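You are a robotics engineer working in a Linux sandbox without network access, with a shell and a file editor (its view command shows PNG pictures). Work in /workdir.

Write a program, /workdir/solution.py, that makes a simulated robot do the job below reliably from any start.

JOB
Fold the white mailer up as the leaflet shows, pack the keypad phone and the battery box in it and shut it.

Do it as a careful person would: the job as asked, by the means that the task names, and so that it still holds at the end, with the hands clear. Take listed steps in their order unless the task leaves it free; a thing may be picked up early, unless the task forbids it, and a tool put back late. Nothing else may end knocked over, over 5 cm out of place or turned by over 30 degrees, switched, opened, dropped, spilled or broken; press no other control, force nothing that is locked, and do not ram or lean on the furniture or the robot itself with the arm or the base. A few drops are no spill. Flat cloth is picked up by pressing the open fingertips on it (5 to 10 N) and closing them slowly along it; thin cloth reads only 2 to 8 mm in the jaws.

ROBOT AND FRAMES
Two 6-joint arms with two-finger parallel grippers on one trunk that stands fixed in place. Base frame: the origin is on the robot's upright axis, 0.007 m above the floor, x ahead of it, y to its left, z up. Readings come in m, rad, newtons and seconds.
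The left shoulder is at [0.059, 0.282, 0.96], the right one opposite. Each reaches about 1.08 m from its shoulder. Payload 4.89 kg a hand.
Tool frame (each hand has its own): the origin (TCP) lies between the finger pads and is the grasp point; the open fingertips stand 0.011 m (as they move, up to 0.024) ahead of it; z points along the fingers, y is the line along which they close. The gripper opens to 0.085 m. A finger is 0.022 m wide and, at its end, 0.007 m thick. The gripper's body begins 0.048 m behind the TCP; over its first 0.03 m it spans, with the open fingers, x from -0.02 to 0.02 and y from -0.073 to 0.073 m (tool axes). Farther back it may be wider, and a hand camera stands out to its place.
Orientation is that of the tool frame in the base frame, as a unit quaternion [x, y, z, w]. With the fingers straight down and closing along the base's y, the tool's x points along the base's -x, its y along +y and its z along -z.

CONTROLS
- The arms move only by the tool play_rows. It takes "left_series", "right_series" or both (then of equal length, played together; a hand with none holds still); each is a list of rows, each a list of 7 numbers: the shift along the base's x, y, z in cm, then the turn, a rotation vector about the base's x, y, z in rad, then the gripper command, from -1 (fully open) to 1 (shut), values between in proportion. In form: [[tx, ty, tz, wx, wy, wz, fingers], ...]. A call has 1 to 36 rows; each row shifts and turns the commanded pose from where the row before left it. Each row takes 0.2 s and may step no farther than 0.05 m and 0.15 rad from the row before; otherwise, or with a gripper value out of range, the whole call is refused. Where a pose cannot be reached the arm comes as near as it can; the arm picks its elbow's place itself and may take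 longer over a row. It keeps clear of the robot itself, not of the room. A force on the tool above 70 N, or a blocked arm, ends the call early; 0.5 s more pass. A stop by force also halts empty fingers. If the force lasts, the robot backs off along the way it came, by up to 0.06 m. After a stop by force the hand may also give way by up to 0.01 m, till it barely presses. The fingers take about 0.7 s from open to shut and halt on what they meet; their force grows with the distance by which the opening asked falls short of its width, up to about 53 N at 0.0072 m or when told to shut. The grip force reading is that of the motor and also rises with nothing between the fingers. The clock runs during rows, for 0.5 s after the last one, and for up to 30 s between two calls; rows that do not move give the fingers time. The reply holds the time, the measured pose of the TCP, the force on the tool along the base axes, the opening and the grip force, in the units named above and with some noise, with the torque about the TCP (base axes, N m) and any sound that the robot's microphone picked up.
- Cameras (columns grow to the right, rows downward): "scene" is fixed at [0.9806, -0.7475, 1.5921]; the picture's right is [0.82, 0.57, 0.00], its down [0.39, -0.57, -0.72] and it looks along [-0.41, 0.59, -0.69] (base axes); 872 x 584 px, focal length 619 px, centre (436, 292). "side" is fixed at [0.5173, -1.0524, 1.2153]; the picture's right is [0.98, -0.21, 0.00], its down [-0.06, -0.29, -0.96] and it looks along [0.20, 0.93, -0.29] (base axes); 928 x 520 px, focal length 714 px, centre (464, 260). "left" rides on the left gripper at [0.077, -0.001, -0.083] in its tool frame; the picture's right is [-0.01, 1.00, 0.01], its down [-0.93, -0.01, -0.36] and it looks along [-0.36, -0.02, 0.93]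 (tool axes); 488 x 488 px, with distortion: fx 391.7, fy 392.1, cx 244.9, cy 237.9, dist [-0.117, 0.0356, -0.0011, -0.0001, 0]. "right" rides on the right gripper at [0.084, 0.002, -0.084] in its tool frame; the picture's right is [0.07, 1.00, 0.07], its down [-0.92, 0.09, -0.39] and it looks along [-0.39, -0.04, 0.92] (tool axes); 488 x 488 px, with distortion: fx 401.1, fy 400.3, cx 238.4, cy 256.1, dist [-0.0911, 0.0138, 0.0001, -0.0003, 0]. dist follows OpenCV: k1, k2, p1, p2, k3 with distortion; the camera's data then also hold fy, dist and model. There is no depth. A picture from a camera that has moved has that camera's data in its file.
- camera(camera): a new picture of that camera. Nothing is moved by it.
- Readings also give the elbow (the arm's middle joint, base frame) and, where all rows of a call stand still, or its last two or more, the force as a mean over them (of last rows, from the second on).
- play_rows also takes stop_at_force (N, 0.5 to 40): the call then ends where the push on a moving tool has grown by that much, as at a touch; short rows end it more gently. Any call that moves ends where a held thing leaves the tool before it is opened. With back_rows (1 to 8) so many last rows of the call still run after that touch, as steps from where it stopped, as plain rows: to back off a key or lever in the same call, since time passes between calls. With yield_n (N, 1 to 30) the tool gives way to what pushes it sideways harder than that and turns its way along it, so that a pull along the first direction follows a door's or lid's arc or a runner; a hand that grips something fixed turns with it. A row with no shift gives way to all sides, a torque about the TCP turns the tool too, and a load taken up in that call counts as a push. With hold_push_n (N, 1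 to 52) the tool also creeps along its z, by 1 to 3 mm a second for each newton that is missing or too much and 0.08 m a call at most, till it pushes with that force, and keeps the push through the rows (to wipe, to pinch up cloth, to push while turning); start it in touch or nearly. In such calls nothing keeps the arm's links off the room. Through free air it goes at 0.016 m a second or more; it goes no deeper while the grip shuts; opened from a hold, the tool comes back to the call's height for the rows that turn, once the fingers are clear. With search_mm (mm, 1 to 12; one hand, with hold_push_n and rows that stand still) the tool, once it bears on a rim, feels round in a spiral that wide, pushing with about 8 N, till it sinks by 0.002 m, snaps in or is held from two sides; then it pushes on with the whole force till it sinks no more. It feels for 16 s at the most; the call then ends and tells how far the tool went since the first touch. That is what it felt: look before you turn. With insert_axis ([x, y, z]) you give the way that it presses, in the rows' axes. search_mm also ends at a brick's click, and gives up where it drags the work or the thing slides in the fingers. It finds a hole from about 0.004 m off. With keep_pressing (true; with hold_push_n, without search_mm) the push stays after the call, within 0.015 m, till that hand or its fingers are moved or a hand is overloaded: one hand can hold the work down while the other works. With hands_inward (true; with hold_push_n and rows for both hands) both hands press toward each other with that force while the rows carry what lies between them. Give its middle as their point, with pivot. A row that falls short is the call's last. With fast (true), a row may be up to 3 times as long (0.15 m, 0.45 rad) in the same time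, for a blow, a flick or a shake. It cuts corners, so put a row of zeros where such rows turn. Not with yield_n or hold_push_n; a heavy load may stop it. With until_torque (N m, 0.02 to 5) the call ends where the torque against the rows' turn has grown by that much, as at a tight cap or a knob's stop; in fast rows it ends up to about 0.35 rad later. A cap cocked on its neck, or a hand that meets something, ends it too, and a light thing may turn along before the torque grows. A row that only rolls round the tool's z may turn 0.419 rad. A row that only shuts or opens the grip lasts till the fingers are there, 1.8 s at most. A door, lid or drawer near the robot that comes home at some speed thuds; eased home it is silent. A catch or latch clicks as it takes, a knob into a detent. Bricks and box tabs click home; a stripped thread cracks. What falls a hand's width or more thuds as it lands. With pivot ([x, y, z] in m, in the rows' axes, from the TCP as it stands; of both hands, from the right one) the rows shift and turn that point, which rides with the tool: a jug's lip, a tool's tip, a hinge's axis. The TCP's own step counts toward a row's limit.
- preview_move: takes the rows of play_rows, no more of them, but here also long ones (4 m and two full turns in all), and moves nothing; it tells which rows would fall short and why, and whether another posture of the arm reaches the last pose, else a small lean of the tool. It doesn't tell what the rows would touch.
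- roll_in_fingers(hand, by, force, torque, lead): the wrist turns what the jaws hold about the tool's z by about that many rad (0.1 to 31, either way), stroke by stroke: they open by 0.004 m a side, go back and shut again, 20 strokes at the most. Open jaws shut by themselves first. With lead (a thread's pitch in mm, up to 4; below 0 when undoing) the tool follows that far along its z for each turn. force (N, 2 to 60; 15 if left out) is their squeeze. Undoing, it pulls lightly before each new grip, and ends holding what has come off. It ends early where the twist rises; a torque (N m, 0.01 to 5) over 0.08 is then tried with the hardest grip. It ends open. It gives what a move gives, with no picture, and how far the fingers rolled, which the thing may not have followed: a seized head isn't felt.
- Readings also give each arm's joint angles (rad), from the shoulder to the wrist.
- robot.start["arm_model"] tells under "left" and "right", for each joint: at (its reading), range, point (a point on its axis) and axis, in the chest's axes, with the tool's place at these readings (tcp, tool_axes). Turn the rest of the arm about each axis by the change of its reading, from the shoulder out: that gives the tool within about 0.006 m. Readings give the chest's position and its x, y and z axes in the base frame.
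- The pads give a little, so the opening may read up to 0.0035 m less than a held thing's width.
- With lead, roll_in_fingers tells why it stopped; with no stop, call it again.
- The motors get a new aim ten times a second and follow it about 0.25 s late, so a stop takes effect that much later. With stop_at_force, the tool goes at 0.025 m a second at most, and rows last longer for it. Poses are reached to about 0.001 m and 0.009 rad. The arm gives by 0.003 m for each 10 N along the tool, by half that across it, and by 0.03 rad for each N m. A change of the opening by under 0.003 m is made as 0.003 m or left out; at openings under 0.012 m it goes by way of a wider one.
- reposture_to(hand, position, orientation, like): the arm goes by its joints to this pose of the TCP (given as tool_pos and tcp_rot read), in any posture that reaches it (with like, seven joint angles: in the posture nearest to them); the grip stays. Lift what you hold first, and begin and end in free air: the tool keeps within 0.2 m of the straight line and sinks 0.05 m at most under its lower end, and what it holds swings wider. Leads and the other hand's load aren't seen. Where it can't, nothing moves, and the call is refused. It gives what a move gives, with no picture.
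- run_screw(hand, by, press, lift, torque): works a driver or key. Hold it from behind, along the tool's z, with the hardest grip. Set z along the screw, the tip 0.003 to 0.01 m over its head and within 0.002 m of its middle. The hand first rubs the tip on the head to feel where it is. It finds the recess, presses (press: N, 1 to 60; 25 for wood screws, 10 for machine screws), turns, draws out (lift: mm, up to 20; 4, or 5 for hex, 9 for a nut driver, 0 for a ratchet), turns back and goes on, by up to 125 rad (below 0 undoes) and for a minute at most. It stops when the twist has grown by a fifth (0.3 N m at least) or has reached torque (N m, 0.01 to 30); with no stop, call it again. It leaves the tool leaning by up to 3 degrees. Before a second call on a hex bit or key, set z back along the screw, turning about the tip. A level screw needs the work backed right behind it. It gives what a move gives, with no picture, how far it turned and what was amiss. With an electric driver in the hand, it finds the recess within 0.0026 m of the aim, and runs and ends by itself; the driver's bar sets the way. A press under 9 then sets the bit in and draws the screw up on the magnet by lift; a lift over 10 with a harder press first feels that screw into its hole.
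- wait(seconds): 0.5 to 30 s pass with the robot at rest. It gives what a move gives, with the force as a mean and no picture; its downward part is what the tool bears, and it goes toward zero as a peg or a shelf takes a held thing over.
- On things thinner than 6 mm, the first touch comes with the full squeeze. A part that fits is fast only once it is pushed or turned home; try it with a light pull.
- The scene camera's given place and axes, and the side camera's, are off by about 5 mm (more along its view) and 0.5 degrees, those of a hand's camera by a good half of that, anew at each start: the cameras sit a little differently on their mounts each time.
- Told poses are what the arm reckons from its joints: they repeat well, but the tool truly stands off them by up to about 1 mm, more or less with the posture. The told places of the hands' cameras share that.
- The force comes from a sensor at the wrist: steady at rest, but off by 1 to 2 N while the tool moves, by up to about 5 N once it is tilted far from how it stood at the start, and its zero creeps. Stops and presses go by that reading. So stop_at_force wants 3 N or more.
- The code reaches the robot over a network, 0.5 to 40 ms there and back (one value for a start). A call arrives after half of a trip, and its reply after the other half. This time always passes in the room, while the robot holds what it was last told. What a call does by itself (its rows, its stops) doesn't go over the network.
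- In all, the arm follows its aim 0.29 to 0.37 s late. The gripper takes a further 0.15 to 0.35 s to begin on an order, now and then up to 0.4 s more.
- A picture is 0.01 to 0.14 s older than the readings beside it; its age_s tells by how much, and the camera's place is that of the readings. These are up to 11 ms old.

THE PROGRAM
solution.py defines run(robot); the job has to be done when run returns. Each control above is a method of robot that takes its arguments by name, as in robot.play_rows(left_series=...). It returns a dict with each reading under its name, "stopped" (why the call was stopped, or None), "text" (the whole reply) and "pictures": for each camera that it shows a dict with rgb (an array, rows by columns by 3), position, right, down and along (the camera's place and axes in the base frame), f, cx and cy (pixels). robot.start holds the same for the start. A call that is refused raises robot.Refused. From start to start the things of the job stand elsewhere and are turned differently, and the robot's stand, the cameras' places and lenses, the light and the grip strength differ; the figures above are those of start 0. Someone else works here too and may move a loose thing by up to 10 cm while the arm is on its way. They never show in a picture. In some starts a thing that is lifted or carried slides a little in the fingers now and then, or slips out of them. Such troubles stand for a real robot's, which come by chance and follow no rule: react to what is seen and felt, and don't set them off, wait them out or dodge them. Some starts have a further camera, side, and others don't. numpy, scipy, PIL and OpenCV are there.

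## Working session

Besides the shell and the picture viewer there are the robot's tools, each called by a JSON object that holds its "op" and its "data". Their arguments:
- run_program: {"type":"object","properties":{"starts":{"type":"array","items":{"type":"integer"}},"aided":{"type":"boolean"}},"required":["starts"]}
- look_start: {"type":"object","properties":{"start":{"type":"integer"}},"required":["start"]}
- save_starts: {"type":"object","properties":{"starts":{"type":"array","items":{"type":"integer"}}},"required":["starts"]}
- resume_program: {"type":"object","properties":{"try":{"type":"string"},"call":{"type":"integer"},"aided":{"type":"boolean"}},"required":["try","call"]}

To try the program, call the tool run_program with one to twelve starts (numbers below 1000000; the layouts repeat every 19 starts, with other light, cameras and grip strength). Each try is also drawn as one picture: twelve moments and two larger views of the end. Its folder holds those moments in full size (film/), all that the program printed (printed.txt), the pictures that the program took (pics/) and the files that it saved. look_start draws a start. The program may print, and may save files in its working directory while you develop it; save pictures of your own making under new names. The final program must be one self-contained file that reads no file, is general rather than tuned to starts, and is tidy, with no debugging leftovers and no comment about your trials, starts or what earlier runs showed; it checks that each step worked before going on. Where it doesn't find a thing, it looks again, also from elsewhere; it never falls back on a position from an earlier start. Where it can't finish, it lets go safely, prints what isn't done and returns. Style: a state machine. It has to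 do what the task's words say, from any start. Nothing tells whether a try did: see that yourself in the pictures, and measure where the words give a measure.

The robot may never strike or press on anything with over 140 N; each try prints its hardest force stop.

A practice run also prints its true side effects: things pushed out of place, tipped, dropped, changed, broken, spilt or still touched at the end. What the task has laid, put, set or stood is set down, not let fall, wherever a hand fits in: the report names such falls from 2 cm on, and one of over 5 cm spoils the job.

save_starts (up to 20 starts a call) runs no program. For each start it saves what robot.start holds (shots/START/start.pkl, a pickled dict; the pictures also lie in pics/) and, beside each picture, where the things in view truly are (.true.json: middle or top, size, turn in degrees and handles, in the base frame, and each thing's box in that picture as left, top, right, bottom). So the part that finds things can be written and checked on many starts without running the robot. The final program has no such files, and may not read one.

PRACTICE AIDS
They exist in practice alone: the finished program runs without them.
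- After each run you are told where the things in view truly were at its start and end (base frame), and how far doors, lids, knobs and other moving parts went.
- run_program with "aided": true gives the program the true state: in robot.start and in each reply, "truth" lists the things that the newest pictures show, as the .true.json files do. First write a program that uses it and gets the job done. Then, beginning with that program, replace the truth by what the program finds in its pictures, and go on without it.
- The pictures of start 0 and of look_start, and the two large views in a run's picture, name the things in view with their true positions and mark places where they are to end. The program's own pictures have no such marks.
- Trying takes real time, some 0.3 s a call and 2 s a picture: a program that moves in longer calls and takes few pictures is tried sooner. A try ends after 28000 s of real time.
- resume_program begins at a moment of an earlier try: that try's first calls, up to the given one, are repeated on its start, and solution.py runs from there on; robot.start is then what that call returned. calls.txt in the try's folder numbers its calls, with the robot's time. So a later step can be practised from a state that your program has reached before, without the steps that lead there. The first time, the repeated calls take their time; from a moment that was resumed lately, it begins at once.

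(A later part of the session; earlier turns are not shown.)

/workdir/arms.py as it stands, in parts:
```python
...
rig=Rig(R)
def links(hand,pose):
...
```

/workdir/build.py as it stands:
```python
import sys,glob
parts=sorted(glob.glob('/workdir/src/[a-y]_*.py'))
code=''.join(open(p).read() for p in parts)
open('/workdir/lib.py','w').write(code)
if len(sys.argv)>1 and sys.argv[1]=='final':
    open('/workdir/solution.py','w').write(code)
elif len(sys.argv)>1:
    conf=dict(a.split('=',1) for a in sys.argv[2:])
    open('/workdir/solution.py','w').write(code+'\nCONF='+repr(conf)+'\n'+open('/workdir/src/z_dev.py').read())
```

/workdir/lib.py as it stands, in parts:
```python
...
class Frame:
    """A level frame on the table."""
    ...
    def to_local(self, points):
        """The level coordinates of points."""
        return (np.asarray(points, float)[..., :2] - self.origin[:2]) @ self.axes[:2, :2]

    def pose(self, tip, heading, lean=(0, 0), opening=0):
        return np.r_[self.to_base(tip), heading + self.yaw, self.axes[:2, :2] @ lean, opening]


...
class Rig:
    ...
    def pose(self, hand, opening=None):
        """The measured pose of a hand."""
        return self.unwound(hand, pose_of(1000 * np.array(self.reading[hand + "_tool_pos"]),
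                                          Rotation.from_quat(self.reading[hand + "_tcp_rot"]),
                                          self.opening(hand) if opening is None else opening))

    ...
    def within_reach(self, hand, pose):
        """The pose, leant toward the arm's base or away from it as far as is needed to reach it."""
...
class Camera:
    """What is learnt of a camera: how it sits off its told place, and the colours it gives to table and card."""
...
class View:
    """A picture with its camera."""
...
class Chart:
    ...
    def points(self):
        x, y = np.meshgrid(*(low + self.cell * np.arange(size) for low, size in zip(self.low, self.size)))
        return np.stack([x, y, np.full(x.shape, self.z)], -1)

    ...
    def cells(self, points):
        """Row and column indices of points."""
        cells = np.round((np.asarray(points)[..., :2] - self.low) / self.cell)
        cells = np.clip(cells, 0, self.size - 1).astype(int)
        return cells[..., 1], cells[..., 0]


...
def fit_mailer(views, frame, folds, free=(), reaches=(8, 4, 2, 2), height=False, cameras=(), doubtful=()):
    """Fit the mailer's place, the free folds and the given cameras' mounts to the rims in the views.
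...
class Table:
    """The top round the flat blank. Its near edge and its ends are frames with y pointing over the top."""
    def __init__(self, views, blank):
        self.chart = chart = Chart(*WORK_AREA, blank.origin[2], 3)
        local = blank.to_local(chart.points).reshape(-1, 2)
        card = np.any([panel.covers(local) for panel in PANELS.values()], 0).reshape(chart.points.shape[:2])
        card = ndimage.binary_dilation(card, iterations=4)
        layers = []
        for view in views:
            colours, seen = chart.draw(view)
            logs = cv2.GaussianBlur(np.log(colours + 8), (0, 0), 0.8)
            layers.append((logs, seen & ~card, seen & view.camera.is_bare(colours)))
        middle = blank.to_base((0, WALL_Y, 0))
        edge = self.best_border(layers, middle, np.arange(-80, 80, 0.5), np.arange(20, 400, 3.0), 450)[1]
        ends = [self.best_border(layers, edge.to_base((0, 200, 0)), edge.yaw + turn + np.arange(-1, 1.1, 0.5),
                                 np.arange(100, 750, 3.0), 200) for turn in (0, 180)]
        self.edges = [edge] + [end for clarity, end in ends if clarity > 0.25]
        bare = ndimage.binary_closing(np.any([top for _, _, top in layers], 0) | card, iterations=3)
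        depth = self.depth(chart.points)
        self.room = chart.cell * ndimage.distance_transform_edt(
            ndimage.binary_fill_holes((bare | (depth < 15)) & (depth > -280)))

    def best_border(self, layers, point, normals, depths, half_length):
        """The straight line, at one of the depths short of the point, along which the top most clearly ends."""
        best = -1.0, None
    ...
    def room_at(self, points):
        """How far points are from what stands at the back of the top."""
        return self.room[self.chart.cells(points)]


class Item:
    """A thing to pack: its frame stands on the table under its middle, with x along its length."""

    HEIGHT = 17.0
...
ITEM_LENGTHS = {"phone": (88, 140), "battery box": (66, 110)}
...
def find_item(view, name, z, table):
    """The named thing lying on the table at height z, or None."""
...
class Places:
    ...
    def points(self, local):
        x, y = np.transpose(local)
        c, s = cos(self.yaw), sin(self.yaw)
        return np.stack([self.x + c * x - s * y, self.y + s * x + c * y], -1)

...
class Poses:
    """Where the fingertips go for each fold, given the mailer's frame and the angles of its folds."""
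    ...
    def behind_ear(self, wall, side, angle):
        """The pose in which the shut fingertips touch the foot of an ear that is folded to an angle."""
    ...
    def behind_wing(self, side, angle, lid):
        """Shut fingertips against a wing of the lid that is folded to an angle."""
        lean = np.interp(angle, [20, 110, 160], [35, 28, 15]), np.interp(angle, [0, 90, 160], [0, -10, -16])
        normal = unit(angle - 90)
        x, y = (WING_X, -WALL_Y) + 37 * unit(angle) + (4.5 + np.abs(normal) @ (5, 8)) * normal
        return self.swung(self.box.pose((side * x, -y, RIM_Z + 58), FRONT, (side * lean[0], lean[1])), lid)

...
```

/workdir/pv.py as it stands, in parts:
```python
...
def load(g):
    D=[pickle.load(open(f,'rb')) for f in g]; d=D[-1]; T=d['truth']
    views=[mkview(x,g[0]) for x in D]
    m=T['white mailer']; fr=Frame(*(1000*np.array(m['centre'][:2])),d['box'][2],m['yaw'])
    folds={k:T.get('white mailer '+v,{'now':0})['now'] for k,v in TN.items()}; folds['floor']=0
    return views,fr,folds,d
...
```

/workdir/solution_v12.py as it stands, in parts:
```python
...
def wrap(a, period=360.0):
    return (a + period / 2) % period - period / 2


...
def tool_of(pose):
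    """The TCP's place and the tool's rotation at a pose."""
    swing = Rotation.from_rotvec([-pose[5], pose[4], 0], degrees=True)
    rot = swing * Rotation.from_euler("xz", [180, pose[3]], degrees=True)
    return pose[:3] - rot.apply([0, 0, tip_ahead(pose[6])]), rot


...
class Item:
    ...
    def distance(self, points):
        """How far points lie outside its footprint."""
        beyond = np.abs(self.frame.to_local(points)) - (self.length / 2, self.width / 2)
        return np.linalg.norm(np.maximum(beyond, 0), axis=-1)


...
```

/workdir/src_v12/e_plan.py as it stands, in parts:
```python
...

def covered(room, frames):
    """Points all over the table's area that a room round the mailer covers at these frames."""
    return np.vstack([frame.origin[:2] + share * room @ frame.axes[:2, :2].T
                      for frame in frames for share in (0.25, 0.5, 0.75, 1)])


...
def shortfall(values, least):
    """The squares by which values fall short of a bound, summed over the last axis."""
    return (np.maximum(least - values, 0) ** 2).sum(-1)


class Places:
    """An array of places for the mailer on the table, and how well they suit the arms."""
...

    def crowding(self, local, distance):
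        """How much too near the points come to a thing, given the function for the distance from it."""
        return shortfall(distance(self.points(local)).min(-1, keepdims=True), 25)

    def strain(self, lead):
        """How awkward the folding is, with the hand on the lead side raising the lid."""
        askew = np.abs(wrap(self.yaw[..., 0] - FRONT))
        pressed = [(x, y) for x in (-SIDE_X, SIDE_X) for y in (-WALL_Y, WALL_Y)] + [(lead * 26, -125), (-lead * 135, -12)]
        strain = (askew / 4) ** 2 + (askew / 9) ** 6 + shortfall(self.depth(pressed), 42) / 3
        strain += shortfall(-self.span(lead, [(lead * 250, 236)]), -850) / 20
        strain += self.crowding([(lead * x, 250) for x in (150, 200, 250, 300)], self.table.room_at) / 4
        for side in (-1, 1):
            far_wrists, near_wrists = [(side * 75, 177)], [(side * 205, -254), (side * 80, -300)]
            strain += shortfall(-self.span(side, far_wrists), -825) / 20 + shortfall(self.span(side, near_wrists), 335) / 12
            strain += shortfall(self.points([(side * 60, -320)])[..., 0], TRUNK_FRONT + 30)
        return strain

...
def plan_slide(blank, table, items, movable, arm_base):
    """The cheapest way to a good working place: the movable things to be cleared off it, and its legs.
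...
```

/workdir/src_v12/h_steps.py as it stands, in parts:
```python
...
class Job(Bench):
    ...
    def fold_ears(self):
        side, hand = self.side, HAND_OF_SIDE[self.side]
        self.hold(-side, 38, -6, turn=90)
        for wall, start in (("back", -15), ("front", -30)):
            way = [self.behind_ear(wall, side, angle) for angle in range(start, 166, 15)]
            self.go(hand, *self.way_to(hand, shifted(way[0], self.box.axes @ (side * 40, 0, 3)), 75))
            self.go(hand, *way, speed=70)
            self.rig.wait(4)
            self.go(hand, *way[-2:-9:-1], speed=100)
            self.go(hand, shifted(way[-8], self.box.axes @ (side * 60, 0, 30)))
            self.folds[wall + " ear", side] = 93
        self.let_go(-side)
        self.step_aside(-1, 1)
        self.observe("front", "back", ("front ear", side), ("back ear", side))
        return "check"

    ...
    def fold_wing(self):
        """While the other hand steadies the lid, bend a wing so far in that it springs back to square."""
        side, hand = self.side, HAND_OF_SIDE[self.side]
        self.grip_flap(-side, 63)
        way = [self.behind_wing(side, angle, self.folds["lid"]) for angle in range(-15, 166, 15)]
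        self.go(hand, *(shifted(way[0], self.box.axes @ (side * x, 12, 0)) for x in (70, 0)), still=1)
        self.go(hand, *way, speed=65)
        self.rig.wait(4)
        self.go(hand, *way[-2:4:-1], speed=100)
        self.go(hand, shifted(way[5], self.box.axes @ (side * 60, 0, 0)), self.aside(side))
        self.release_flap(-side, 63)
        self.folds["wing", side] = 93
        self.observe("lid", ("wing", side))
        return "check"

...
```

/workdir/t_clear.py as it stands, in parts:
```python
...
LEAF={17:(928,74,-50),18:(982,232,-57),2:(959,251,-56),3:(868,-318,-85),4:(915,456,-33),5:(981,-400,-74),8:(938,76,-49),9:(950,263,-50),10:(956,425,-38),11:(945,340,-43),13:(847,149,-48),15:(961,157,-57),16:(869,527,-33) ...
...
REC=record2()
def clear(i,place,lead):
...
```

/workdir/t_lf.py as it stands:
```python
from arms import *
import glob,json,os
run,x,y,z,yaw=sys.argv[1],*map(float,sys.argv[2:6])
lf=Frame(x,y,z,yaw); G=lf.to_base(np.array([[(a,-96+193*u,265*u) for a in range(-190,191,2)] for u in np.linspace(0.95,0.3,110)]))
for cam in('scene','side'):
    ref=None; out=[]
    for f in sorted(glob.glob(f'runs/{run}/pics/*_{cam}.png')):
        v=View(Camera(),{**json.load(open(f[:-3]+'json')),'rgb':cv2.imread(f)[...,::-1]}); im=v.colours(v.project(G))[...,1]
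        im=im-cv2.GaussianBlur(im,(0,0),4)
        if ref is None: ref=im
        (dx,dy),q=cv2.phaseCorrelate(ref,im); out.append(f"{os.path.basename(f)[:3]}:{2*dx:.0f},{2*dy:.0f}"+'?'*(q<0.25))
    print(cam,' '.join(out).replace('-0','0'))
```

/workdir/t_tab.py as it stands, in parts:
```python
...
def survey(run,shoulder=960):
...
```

```bash
cd /workdir; cat > t_c2.py <<'EOF'
from t_clear import *
V=[View(Camera(),{**json.load(open(f[:-3]+'json')),'rgb':cv2.imread(f)[...,::-1]}) for f in glob.glob('runs/082_start130/pics/06[789]_*.png')]
fr,_,s=fit_mailer(V,Frame(632,218,751,-109),{},reaches=(40,25,16,8,4,2)); print(fr.origin,fr.yaw,s)
V=[View(Camera(),{**json.load(open(f[:-3]+'json')),'rgb':cv2.imread(f)[...,::-1]}) for f in glob.glob('runs/082_start130/pics/13[3456]_*.png')]
fr,_,s=fit_mailer(V,fr,{'front':84,'back':83},reaches=(16,8,4,2)); print(fr.origin,fr.yaw,s)
w,lf=clear(16,(*fr.origin[:2],fr.yaw),1); print(w,lf[:4])
# outermost link points per step, mailer frame (lead=+1)
fr=Frame(600,0,750,-95); out={}
for s,h,p in REC[1]:
    q=rig.within_reach(h,fr.pose(p[:3],p[3],p[4:6],p[6]))
    for n,a,b,r in links(h,q)[3:]:
        for x in(a,b):
            l=fr.to_local(x); out[s,h]=max(out.get((s,h),(-999,)),(round(.75*abs(l[0])+.66*l[1]+r-0.73*min(x[2]-750,265)),n,*l.round().astype(int).tolist(),round(x[2]-750),p[:3].round().astype(int).tolist()))
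for k,v in sorted(out.items(),key=lambda kv:-kv[1][0])[:13]: print(*k,*v)
EOF
python3 t_c2.py
```

```text
[624.6 218.6 751. ] -109.29068475057036 0.3208020050125313
[625.1 217.8 751. ] -109.32156379854408 0.17797101449275363
(79, 'fold_wing/fold_wing:l:w1') [(33, 'fold_back/bear_down:l:cam'), (33, 'fold_back/let_go:l:cam'), (34, 'fold_ears/fold_ears:l:tool'), (81, 'fold_wing/fold_wing:l:tool')]
fold_back/fold_back right 366 w1 525 126 210 [176, 236, 37]
fold_wing/fold_wing right 268 w1 483 87 347 [184, 107, 107]
fold_wing/fold_wing left 249 w1 -471 72 354 [-184, 107, 107]
fold_ears/fold_ears right 238 w1 490 -25 212 [167, 78, 12]
roll_side/square_back_wall right 229 w1 503 4 330 [190, 111, 122]
roll_side/raise_flat_side right 229 w1 503 4 330 [190, 111, 122]
fold_ears/fold_ears left 206 tool -230 78 82 [-167, 78, 12]
extra/square_back_wall left 206 w1 -488 -12 341 [-190, 111, 122]
fold_back/bear_down left 185 cam -271 -12 48 [-137, -12, -14]
fold_back/let_go left 185 cam -271 -12 48 [-137, -12, -14]
fold_wing/release_flap right 148 w1 257 162 507 [50, 116, 232]
fold_wing/step_aside right 148 w1 257 162 515 [50, 116, 240]
fold_wing/grip_flap right 140 w1 245 163 509 [38, 115, 235]
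```

```bash
cd /workdir; sed -n 1,62p src/b_model.py | grep -n -i -E "ear|wing|^[A-Z_, ]+ =" | cut -c1-200; python3 - <<'EOF'
from lib import *
np.set_printoptions(suppress=True,precision=0)
P=Poses(Frame(0,0,0,0))
print('ear',P.behind_ear('back',1,-15),P.behind_ear('back',1,60),'wing',P.behind_wing(1,-15,0),P.behind_wing(1,60,0))
EOF
```

```text
6:CARD = 3.0
7:WALL_Y, WALL_H, EAR_X, EAR_L = 54.0, 59.0, 90.0, 50.0
8:SIDE_X, TOP_W, INNER_H = 93.3, 6.7, 57.5
9:LID_L, WING_X, WING_L, FLAP_L = 104.6, 82.0, 50.5, 53.4
10:SIDE_END = SIDE_X + WALL_H + TOP_W + INNER_H
11:FLAP_END = WALL_Y + WALL_H + LID_L + FLAP_L
12:RIM_Z = WALL_H + CARD / 2
24:        self.axis = np.r_[unit(bearing(hinge) - 90), 0]
25:        outline = np.vstack(cuts).astype(float)
26:        sense = np.sign(cv2.contourArea(outline.astype(np.float32), True))
27:        is_cut = [k + 1 < len(run) for run in cuts for k in range(len(run))]
28:        samples = []
30:            count, way = int(round(np.hypot(*(b - a)) / (4 if cut else 8))), bearing(sense * (b - a))
39:        cells = np.clip(np.round(points - self.corner), 0, np.array(self.mask.shape[::-1]) - 1).astype(int)
50:    notch = [(11 * cos(a), 11 * sin(a) - 113) for a in (0, 25, 50, 77)]
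51:    flap_corner = [(56 + 22 * cos(a), 249 + 22 * sin(a)) for a in (0, 22, 45, 68, 90)]
52:    wing = [(83, 116), (90, 117), (100, 122), (110, 129), (120, 140), (127, 151), (132.5, 160), (132.5, 194),
54:    panels = {
61:    ear = [(90, 57), (136, 57), (140, 61), (140, 96), (115, 109.5), (90, 111.3)]
ear [127.  78.   9. -90.  42.   0.   0.] [120.  27.  10. -90.  36.  -7.   0.] wing [114.  77. 118. -90.  35.   0.   0.] [112.  28. 118. -90.  32.  -7.   0.]
```

```bash
cd /workdir && cat > /tmp/e.py <<'EOF'
import sys; sys.path.insert(0,'/workdir'); from ed import *
sub('h','(side * 40, 0, 3)), 75))','(side * 31, 0, 3)), 75))')
sub('h','for x in (70, 0)), still=1)','for x in (45, 0)), still=1)')
sub('d','''            ndimage.binary_fill_holes((bare | (depth < 15)) & (depth > -280)))
''','''            ndimage.binary_fill_holes((bare | (depth < 15)) & (depth > -280)))
        patches = ndimage.label(ndimage.binary_opening(bare & (depth > 15), iterations=3))[0]
        self.width = np.percentile(edge.to_local(chart.points[patches == patches[chart.cells(middle)]])[:, 1], 99.7)
''')
sub('d','''        return self.room[self.chart.cells(points)]
''','''        return self.room[self.chart.cells(points)]

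    def short_of_wall(self, points):
        """How far points are from a wall along the back of the top, which may run on past its ends."""
        return self.width - self.edges[0].to_local(points)[..., 1]
''')
EOF
python3 /tmp/e.py && python3 build.py && grep -n "side \* 31" src/h_steps.py && cat > t_surv.py <<'EOF'
from t_tab import *
from multiprocessing import Pool
def one(d):
    run=os.path.basename(d); views,box=survey(run); tb=Table(views,box); items={}
    for n in ITEM_LENGTHS:
        for v in views:
            it=find_item(v,n,box.origin[2],tb)
            if it: items[n]=it; break
    return int(run.split('start')[1]),dict(box=box,table=tb,items=items)
if __name__=='__main__':
    with Pool(min(8,os.cpu_count())) as p: S2=dict(p.map(one,sorted(glob.glob('runs/08[12]_*')+glob.glob('runs/070_*'))))
    pickle.dump(S2,open('surv.pkl','wb'))
    print(' '.join(f"{k%19}:{v['table'].width:.0f}" for k,v in sorted(S2.items(),key=lambda kv:kv[0]%19)))
EOF
time OMP_NUM_THREADS=1 python3 t_surv.py
```

```text
291:            self.go(hand, *self.way_to(hand, shifted(way[0], self.box.axes @ (side * 31, 0, 3)), 75))
0:691 0:694 1:693 1:694 2:690 2:692 3:693 4:694 5:693 5:693 6:692 6:694 7:691 7:692 8:694 8:694 9:693 9:692 10:693 10:694 11:690 11:695 12:691 12:692 13:693 13:693 14:694 14:691 15:695 15:694 16:693 16:694 17:690 17:693 18:693 18:695
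real	1m58.211s
user	3m21.076s
sys	0m4.054s
```

```bash
cd /workdir && cat > /tmp/e.py <<'EOF'
import sys; sys.path.insert(0,'/workdir'); from ed import *
sub('e','''    def crowding(self, local, distance):
        """How much too near the points come to a thing, given the function for the distance from it."""
        return shortfall(distance(self.points(local)).min(-1, keepdims=True), 25)''','''    def crowding(self, local, distance, least=25):
        """How much too near the points come to a thing, given the function for the distance from it."""
        return shortfall(distance(self.points(local)).min(-1, keepdims=True), least)''')
sub('e','''        strain += self.crowding([(lead * x, 250) for x in (150, 200, 250, 300)], self.table.room_at) / 4
''','''        under_lid = [(lead * x, 236) for x in range(140, 391, 50)]
        strain += self.crowding(under_lid, self.table.room_at, 45) / 4 + self.crowding(under_lid, self.table.room_at, 150) / 400
        strain += self.crowding(HAND_ROOM, self.table.room_at, 65) / 8
        strain += self.crowding([*WRIST_ROOM, *under_lid], self.table.short_of_wall, 105) / 8
''')
sub('e','''

def covered(''','''HAND_ROOM = [(side * x, y) for side in (-1, 1) for x, y in ((190, 90), (255, 85), (285, -10))]
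WRIST_ROOM = [(side * x, y) for side in (-1, 1) for x, y in ((455, 85), (495, 0))]


def covered(''')
s=open('/workdir/src/e_plan.py').read().replace("90))]])HAND","90))]])\nHAND"); open('/workdir/src/e_plan.py','w').write(s)
EOF
python3 /tmp/e.py && python3 build.py && sed -n 10,18p src/e_plan.py && cat > t_cmp.py <<'EOF'
import t_clear
from t_clear import *
from multiprocessing import Pool
import importlib.util,os
sp=importlib.util.spec_from_file_location('old','solution_v12.py'); old=importlib.util.module_from_spec(sp); sp.loader.exec_module(old)
l0=links
def fat(h,q):
    tcp,rot=tool_of(q); return l0(h,q)+[('knuckle',tcp+rot.apply([0,45,-62]),tcp+rot.apply([0,-45,-62]),22)]
t_clear.links=fat
LEAF[14]=(907,-60,-57)
S2=pickle.load(open('surv.pkl','rb'))
def one(k):
    s=S2[k]; out=f'{k%19:2d}/{k}'
    for m in(old,lib):
        cl,legs=m.plan_slide(s['box'],s['table'],s['items'],list(s['items']),rig.arm_base); g=legs[-1][1][-1] if legs else s['box']
        pl=m.Places(*g.origin[:2],g.yaw,s['table'],rig.arm_base); lead=min((-1,1),key=pl.strain); w,lf=clear(k%19,(*g.origin[:2],g.yaw),lead)
        out+=f" | {g.origin[0]:.0f},{g.origin[1]:.0f},{wrap(g.yaw):.0f} {''.join(c[0] for c in cl)}{len(legs)} L{lead} w{w[0]} f{lf[0][0]}"
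    return out+f" {lf[0][1].split('/')[1]} st{float(old.Places(*g.origin[:2],g.yaw,s['table'],rig.arm_base).strain(lead)):.0f}"
if __name__=='__main__':
    ks=[int(a) for a in sys.argv[1:]] or range(114,133)
    with Pool(4) as p: print('\n'.join(p.map(one,ks)))
EOF
time OMP_NUM_THREADS=1 python3 t_cmp.py
```

```text
UPRIGHT_REACH = 340.0, 890.0
TRUNK_FRONT = 160.0
ELBOW_ROOM = np.vstack([OUTLINE[::5], [(side * x, y) for side in (-1, 1) for x, y in (
    (20, -170), (60, -170), (170, -115), (215, -115), (215, -80), (170, 90), (210, 90))]])
HAND_ROOM = [(side * x, y) for side in (-1, 1) for x, y in ((190, 90), (255, 85), (285, -10))]
WRIST_ROOM = [(side * x, y) for side in (-1, 1) for x, y in ((455, 85), (495, 0))]


def covered(room, frames):
 0/114 | 617,85,-96 b1 L1 w127 f97 | 617,85,-96 b1 L1 w127 f97 fold_ears:l:knuckle st6
 1/115 | 637,-108,-83 2 L1 w116 f96 | 637,-108,-83 2 L1 w116 f96 fold_ears:l:knuckle st65
 2/116 | 635,31,-97 1 L1 w139 f65 | 635,31,-97 1 L1 w139 f65 fold_ears:l:knuckle st5
 3/117 | 532,-56,-66 b3 L-1 w105 f55 | 512,-56,-66 b3 L-1 w125 f72 fold_ears:r:knuckle st1505
 4/118 | 638,159,-108 2 L1 w76 f40 | 638,139,-100 2 L1 w98 f55 fold_ears:l:knuckle st173
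 5/119 | 592,-138,-78 p4 L-1 w203 f101 | 592,-138,-85 p4 L-1 w162 f100 bear_down:r:knuckle st272
 6/120 | 531,-8,-102 1 L-1 w217 f63 | 531,-8,-102 1 L-1 w217 f63 fold_back:l:knuckle st60
 7/121 | 632,7,-91 p3 L1 w145 f134 | 632,7,-91 p3 L1 w145 f134 fold_ears:l:tool st0
 8/122 | 587,-38,-100 p2 L1 w84 f20 | 547,2,-100 p2 L1 w101 f57 fold_ears:l:tool st23
 9/123 | 614,60,-95 1 L1 w118 f55 | 614,40,-95 1 L1 w127 f65 fold_ears:l:knuckle st9
10/124 | 626,131,-101 3 L1 w112 f72 | 626,131,-101 3 L1 w112 f72 fold_ears:l:knuckle st95
11/125 | 660,64,-92 2 L1 w125 f54 | 640,64,-92 2 L1 w139 f65 fold_ears:l:knuckle st115
12/126 | 620,-20,-85 b1 L1 w143 f126 | 620,-20,-85 b1 L1 w143 f126 fold_ears:l:tool st2
13/127 | 597,-91,-98 1 L1 w45 f13 | 617,-171,-75 1 L1 w137 f94 fold_ears:l:knuckle st158
14/128 | 536,-12,-101 p1 L-1 w-17 f-34 | 536,-12,-101 p1 L1 w73 f54 bear_down:l:knuckle st51
15/129 | 598,-22,-98 2 L1 w140 f74 | 598,-22,-98 2 L1 w140 f74 fold_ears:l:knuckle st4
16/130 | 628,216,-110 1 L1 w89 f32 | 628,196,-102 1 L1 w110 f47 fold_ears:l:knuckle st292
17/131 | 578,-45,-99 p2 L1 w51 f23 | 618,-165,-76 2 L1 w141 f101 fold_ears:l:knuckle st141
18/132 | 619,113,-98 1 L1 w97 f52 | 619,113,-98 1 L1 w97 f52 fold_ears:l:knuckle st25
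real	0m44.253s
user	1m7.854s
sys	0m13.054s
```

```bash
cd /workdir && cp -r src src_v13 && python3 build.py dev && cat sm | head -30 | cut -c1-160
```

```text
#!/bin/bash
# summary of the last n runs (or named ones)
if [[ "$1" == *_* ]]; then L=$(for x in "$@"; do ls -d /workdir/runs/$x; done); else L=$(ls -d /workdir/runs/*|tail -${1:-1}); fi
for d in $L; do echo; echo "#### $(basename $d)"; grep -v '^#\|^  items\|^== check\|^begin\|^== plan' $d/log.txt | cut -c1-200 | tr '\n' ' ' | sed 's/== /\n/g; 
```

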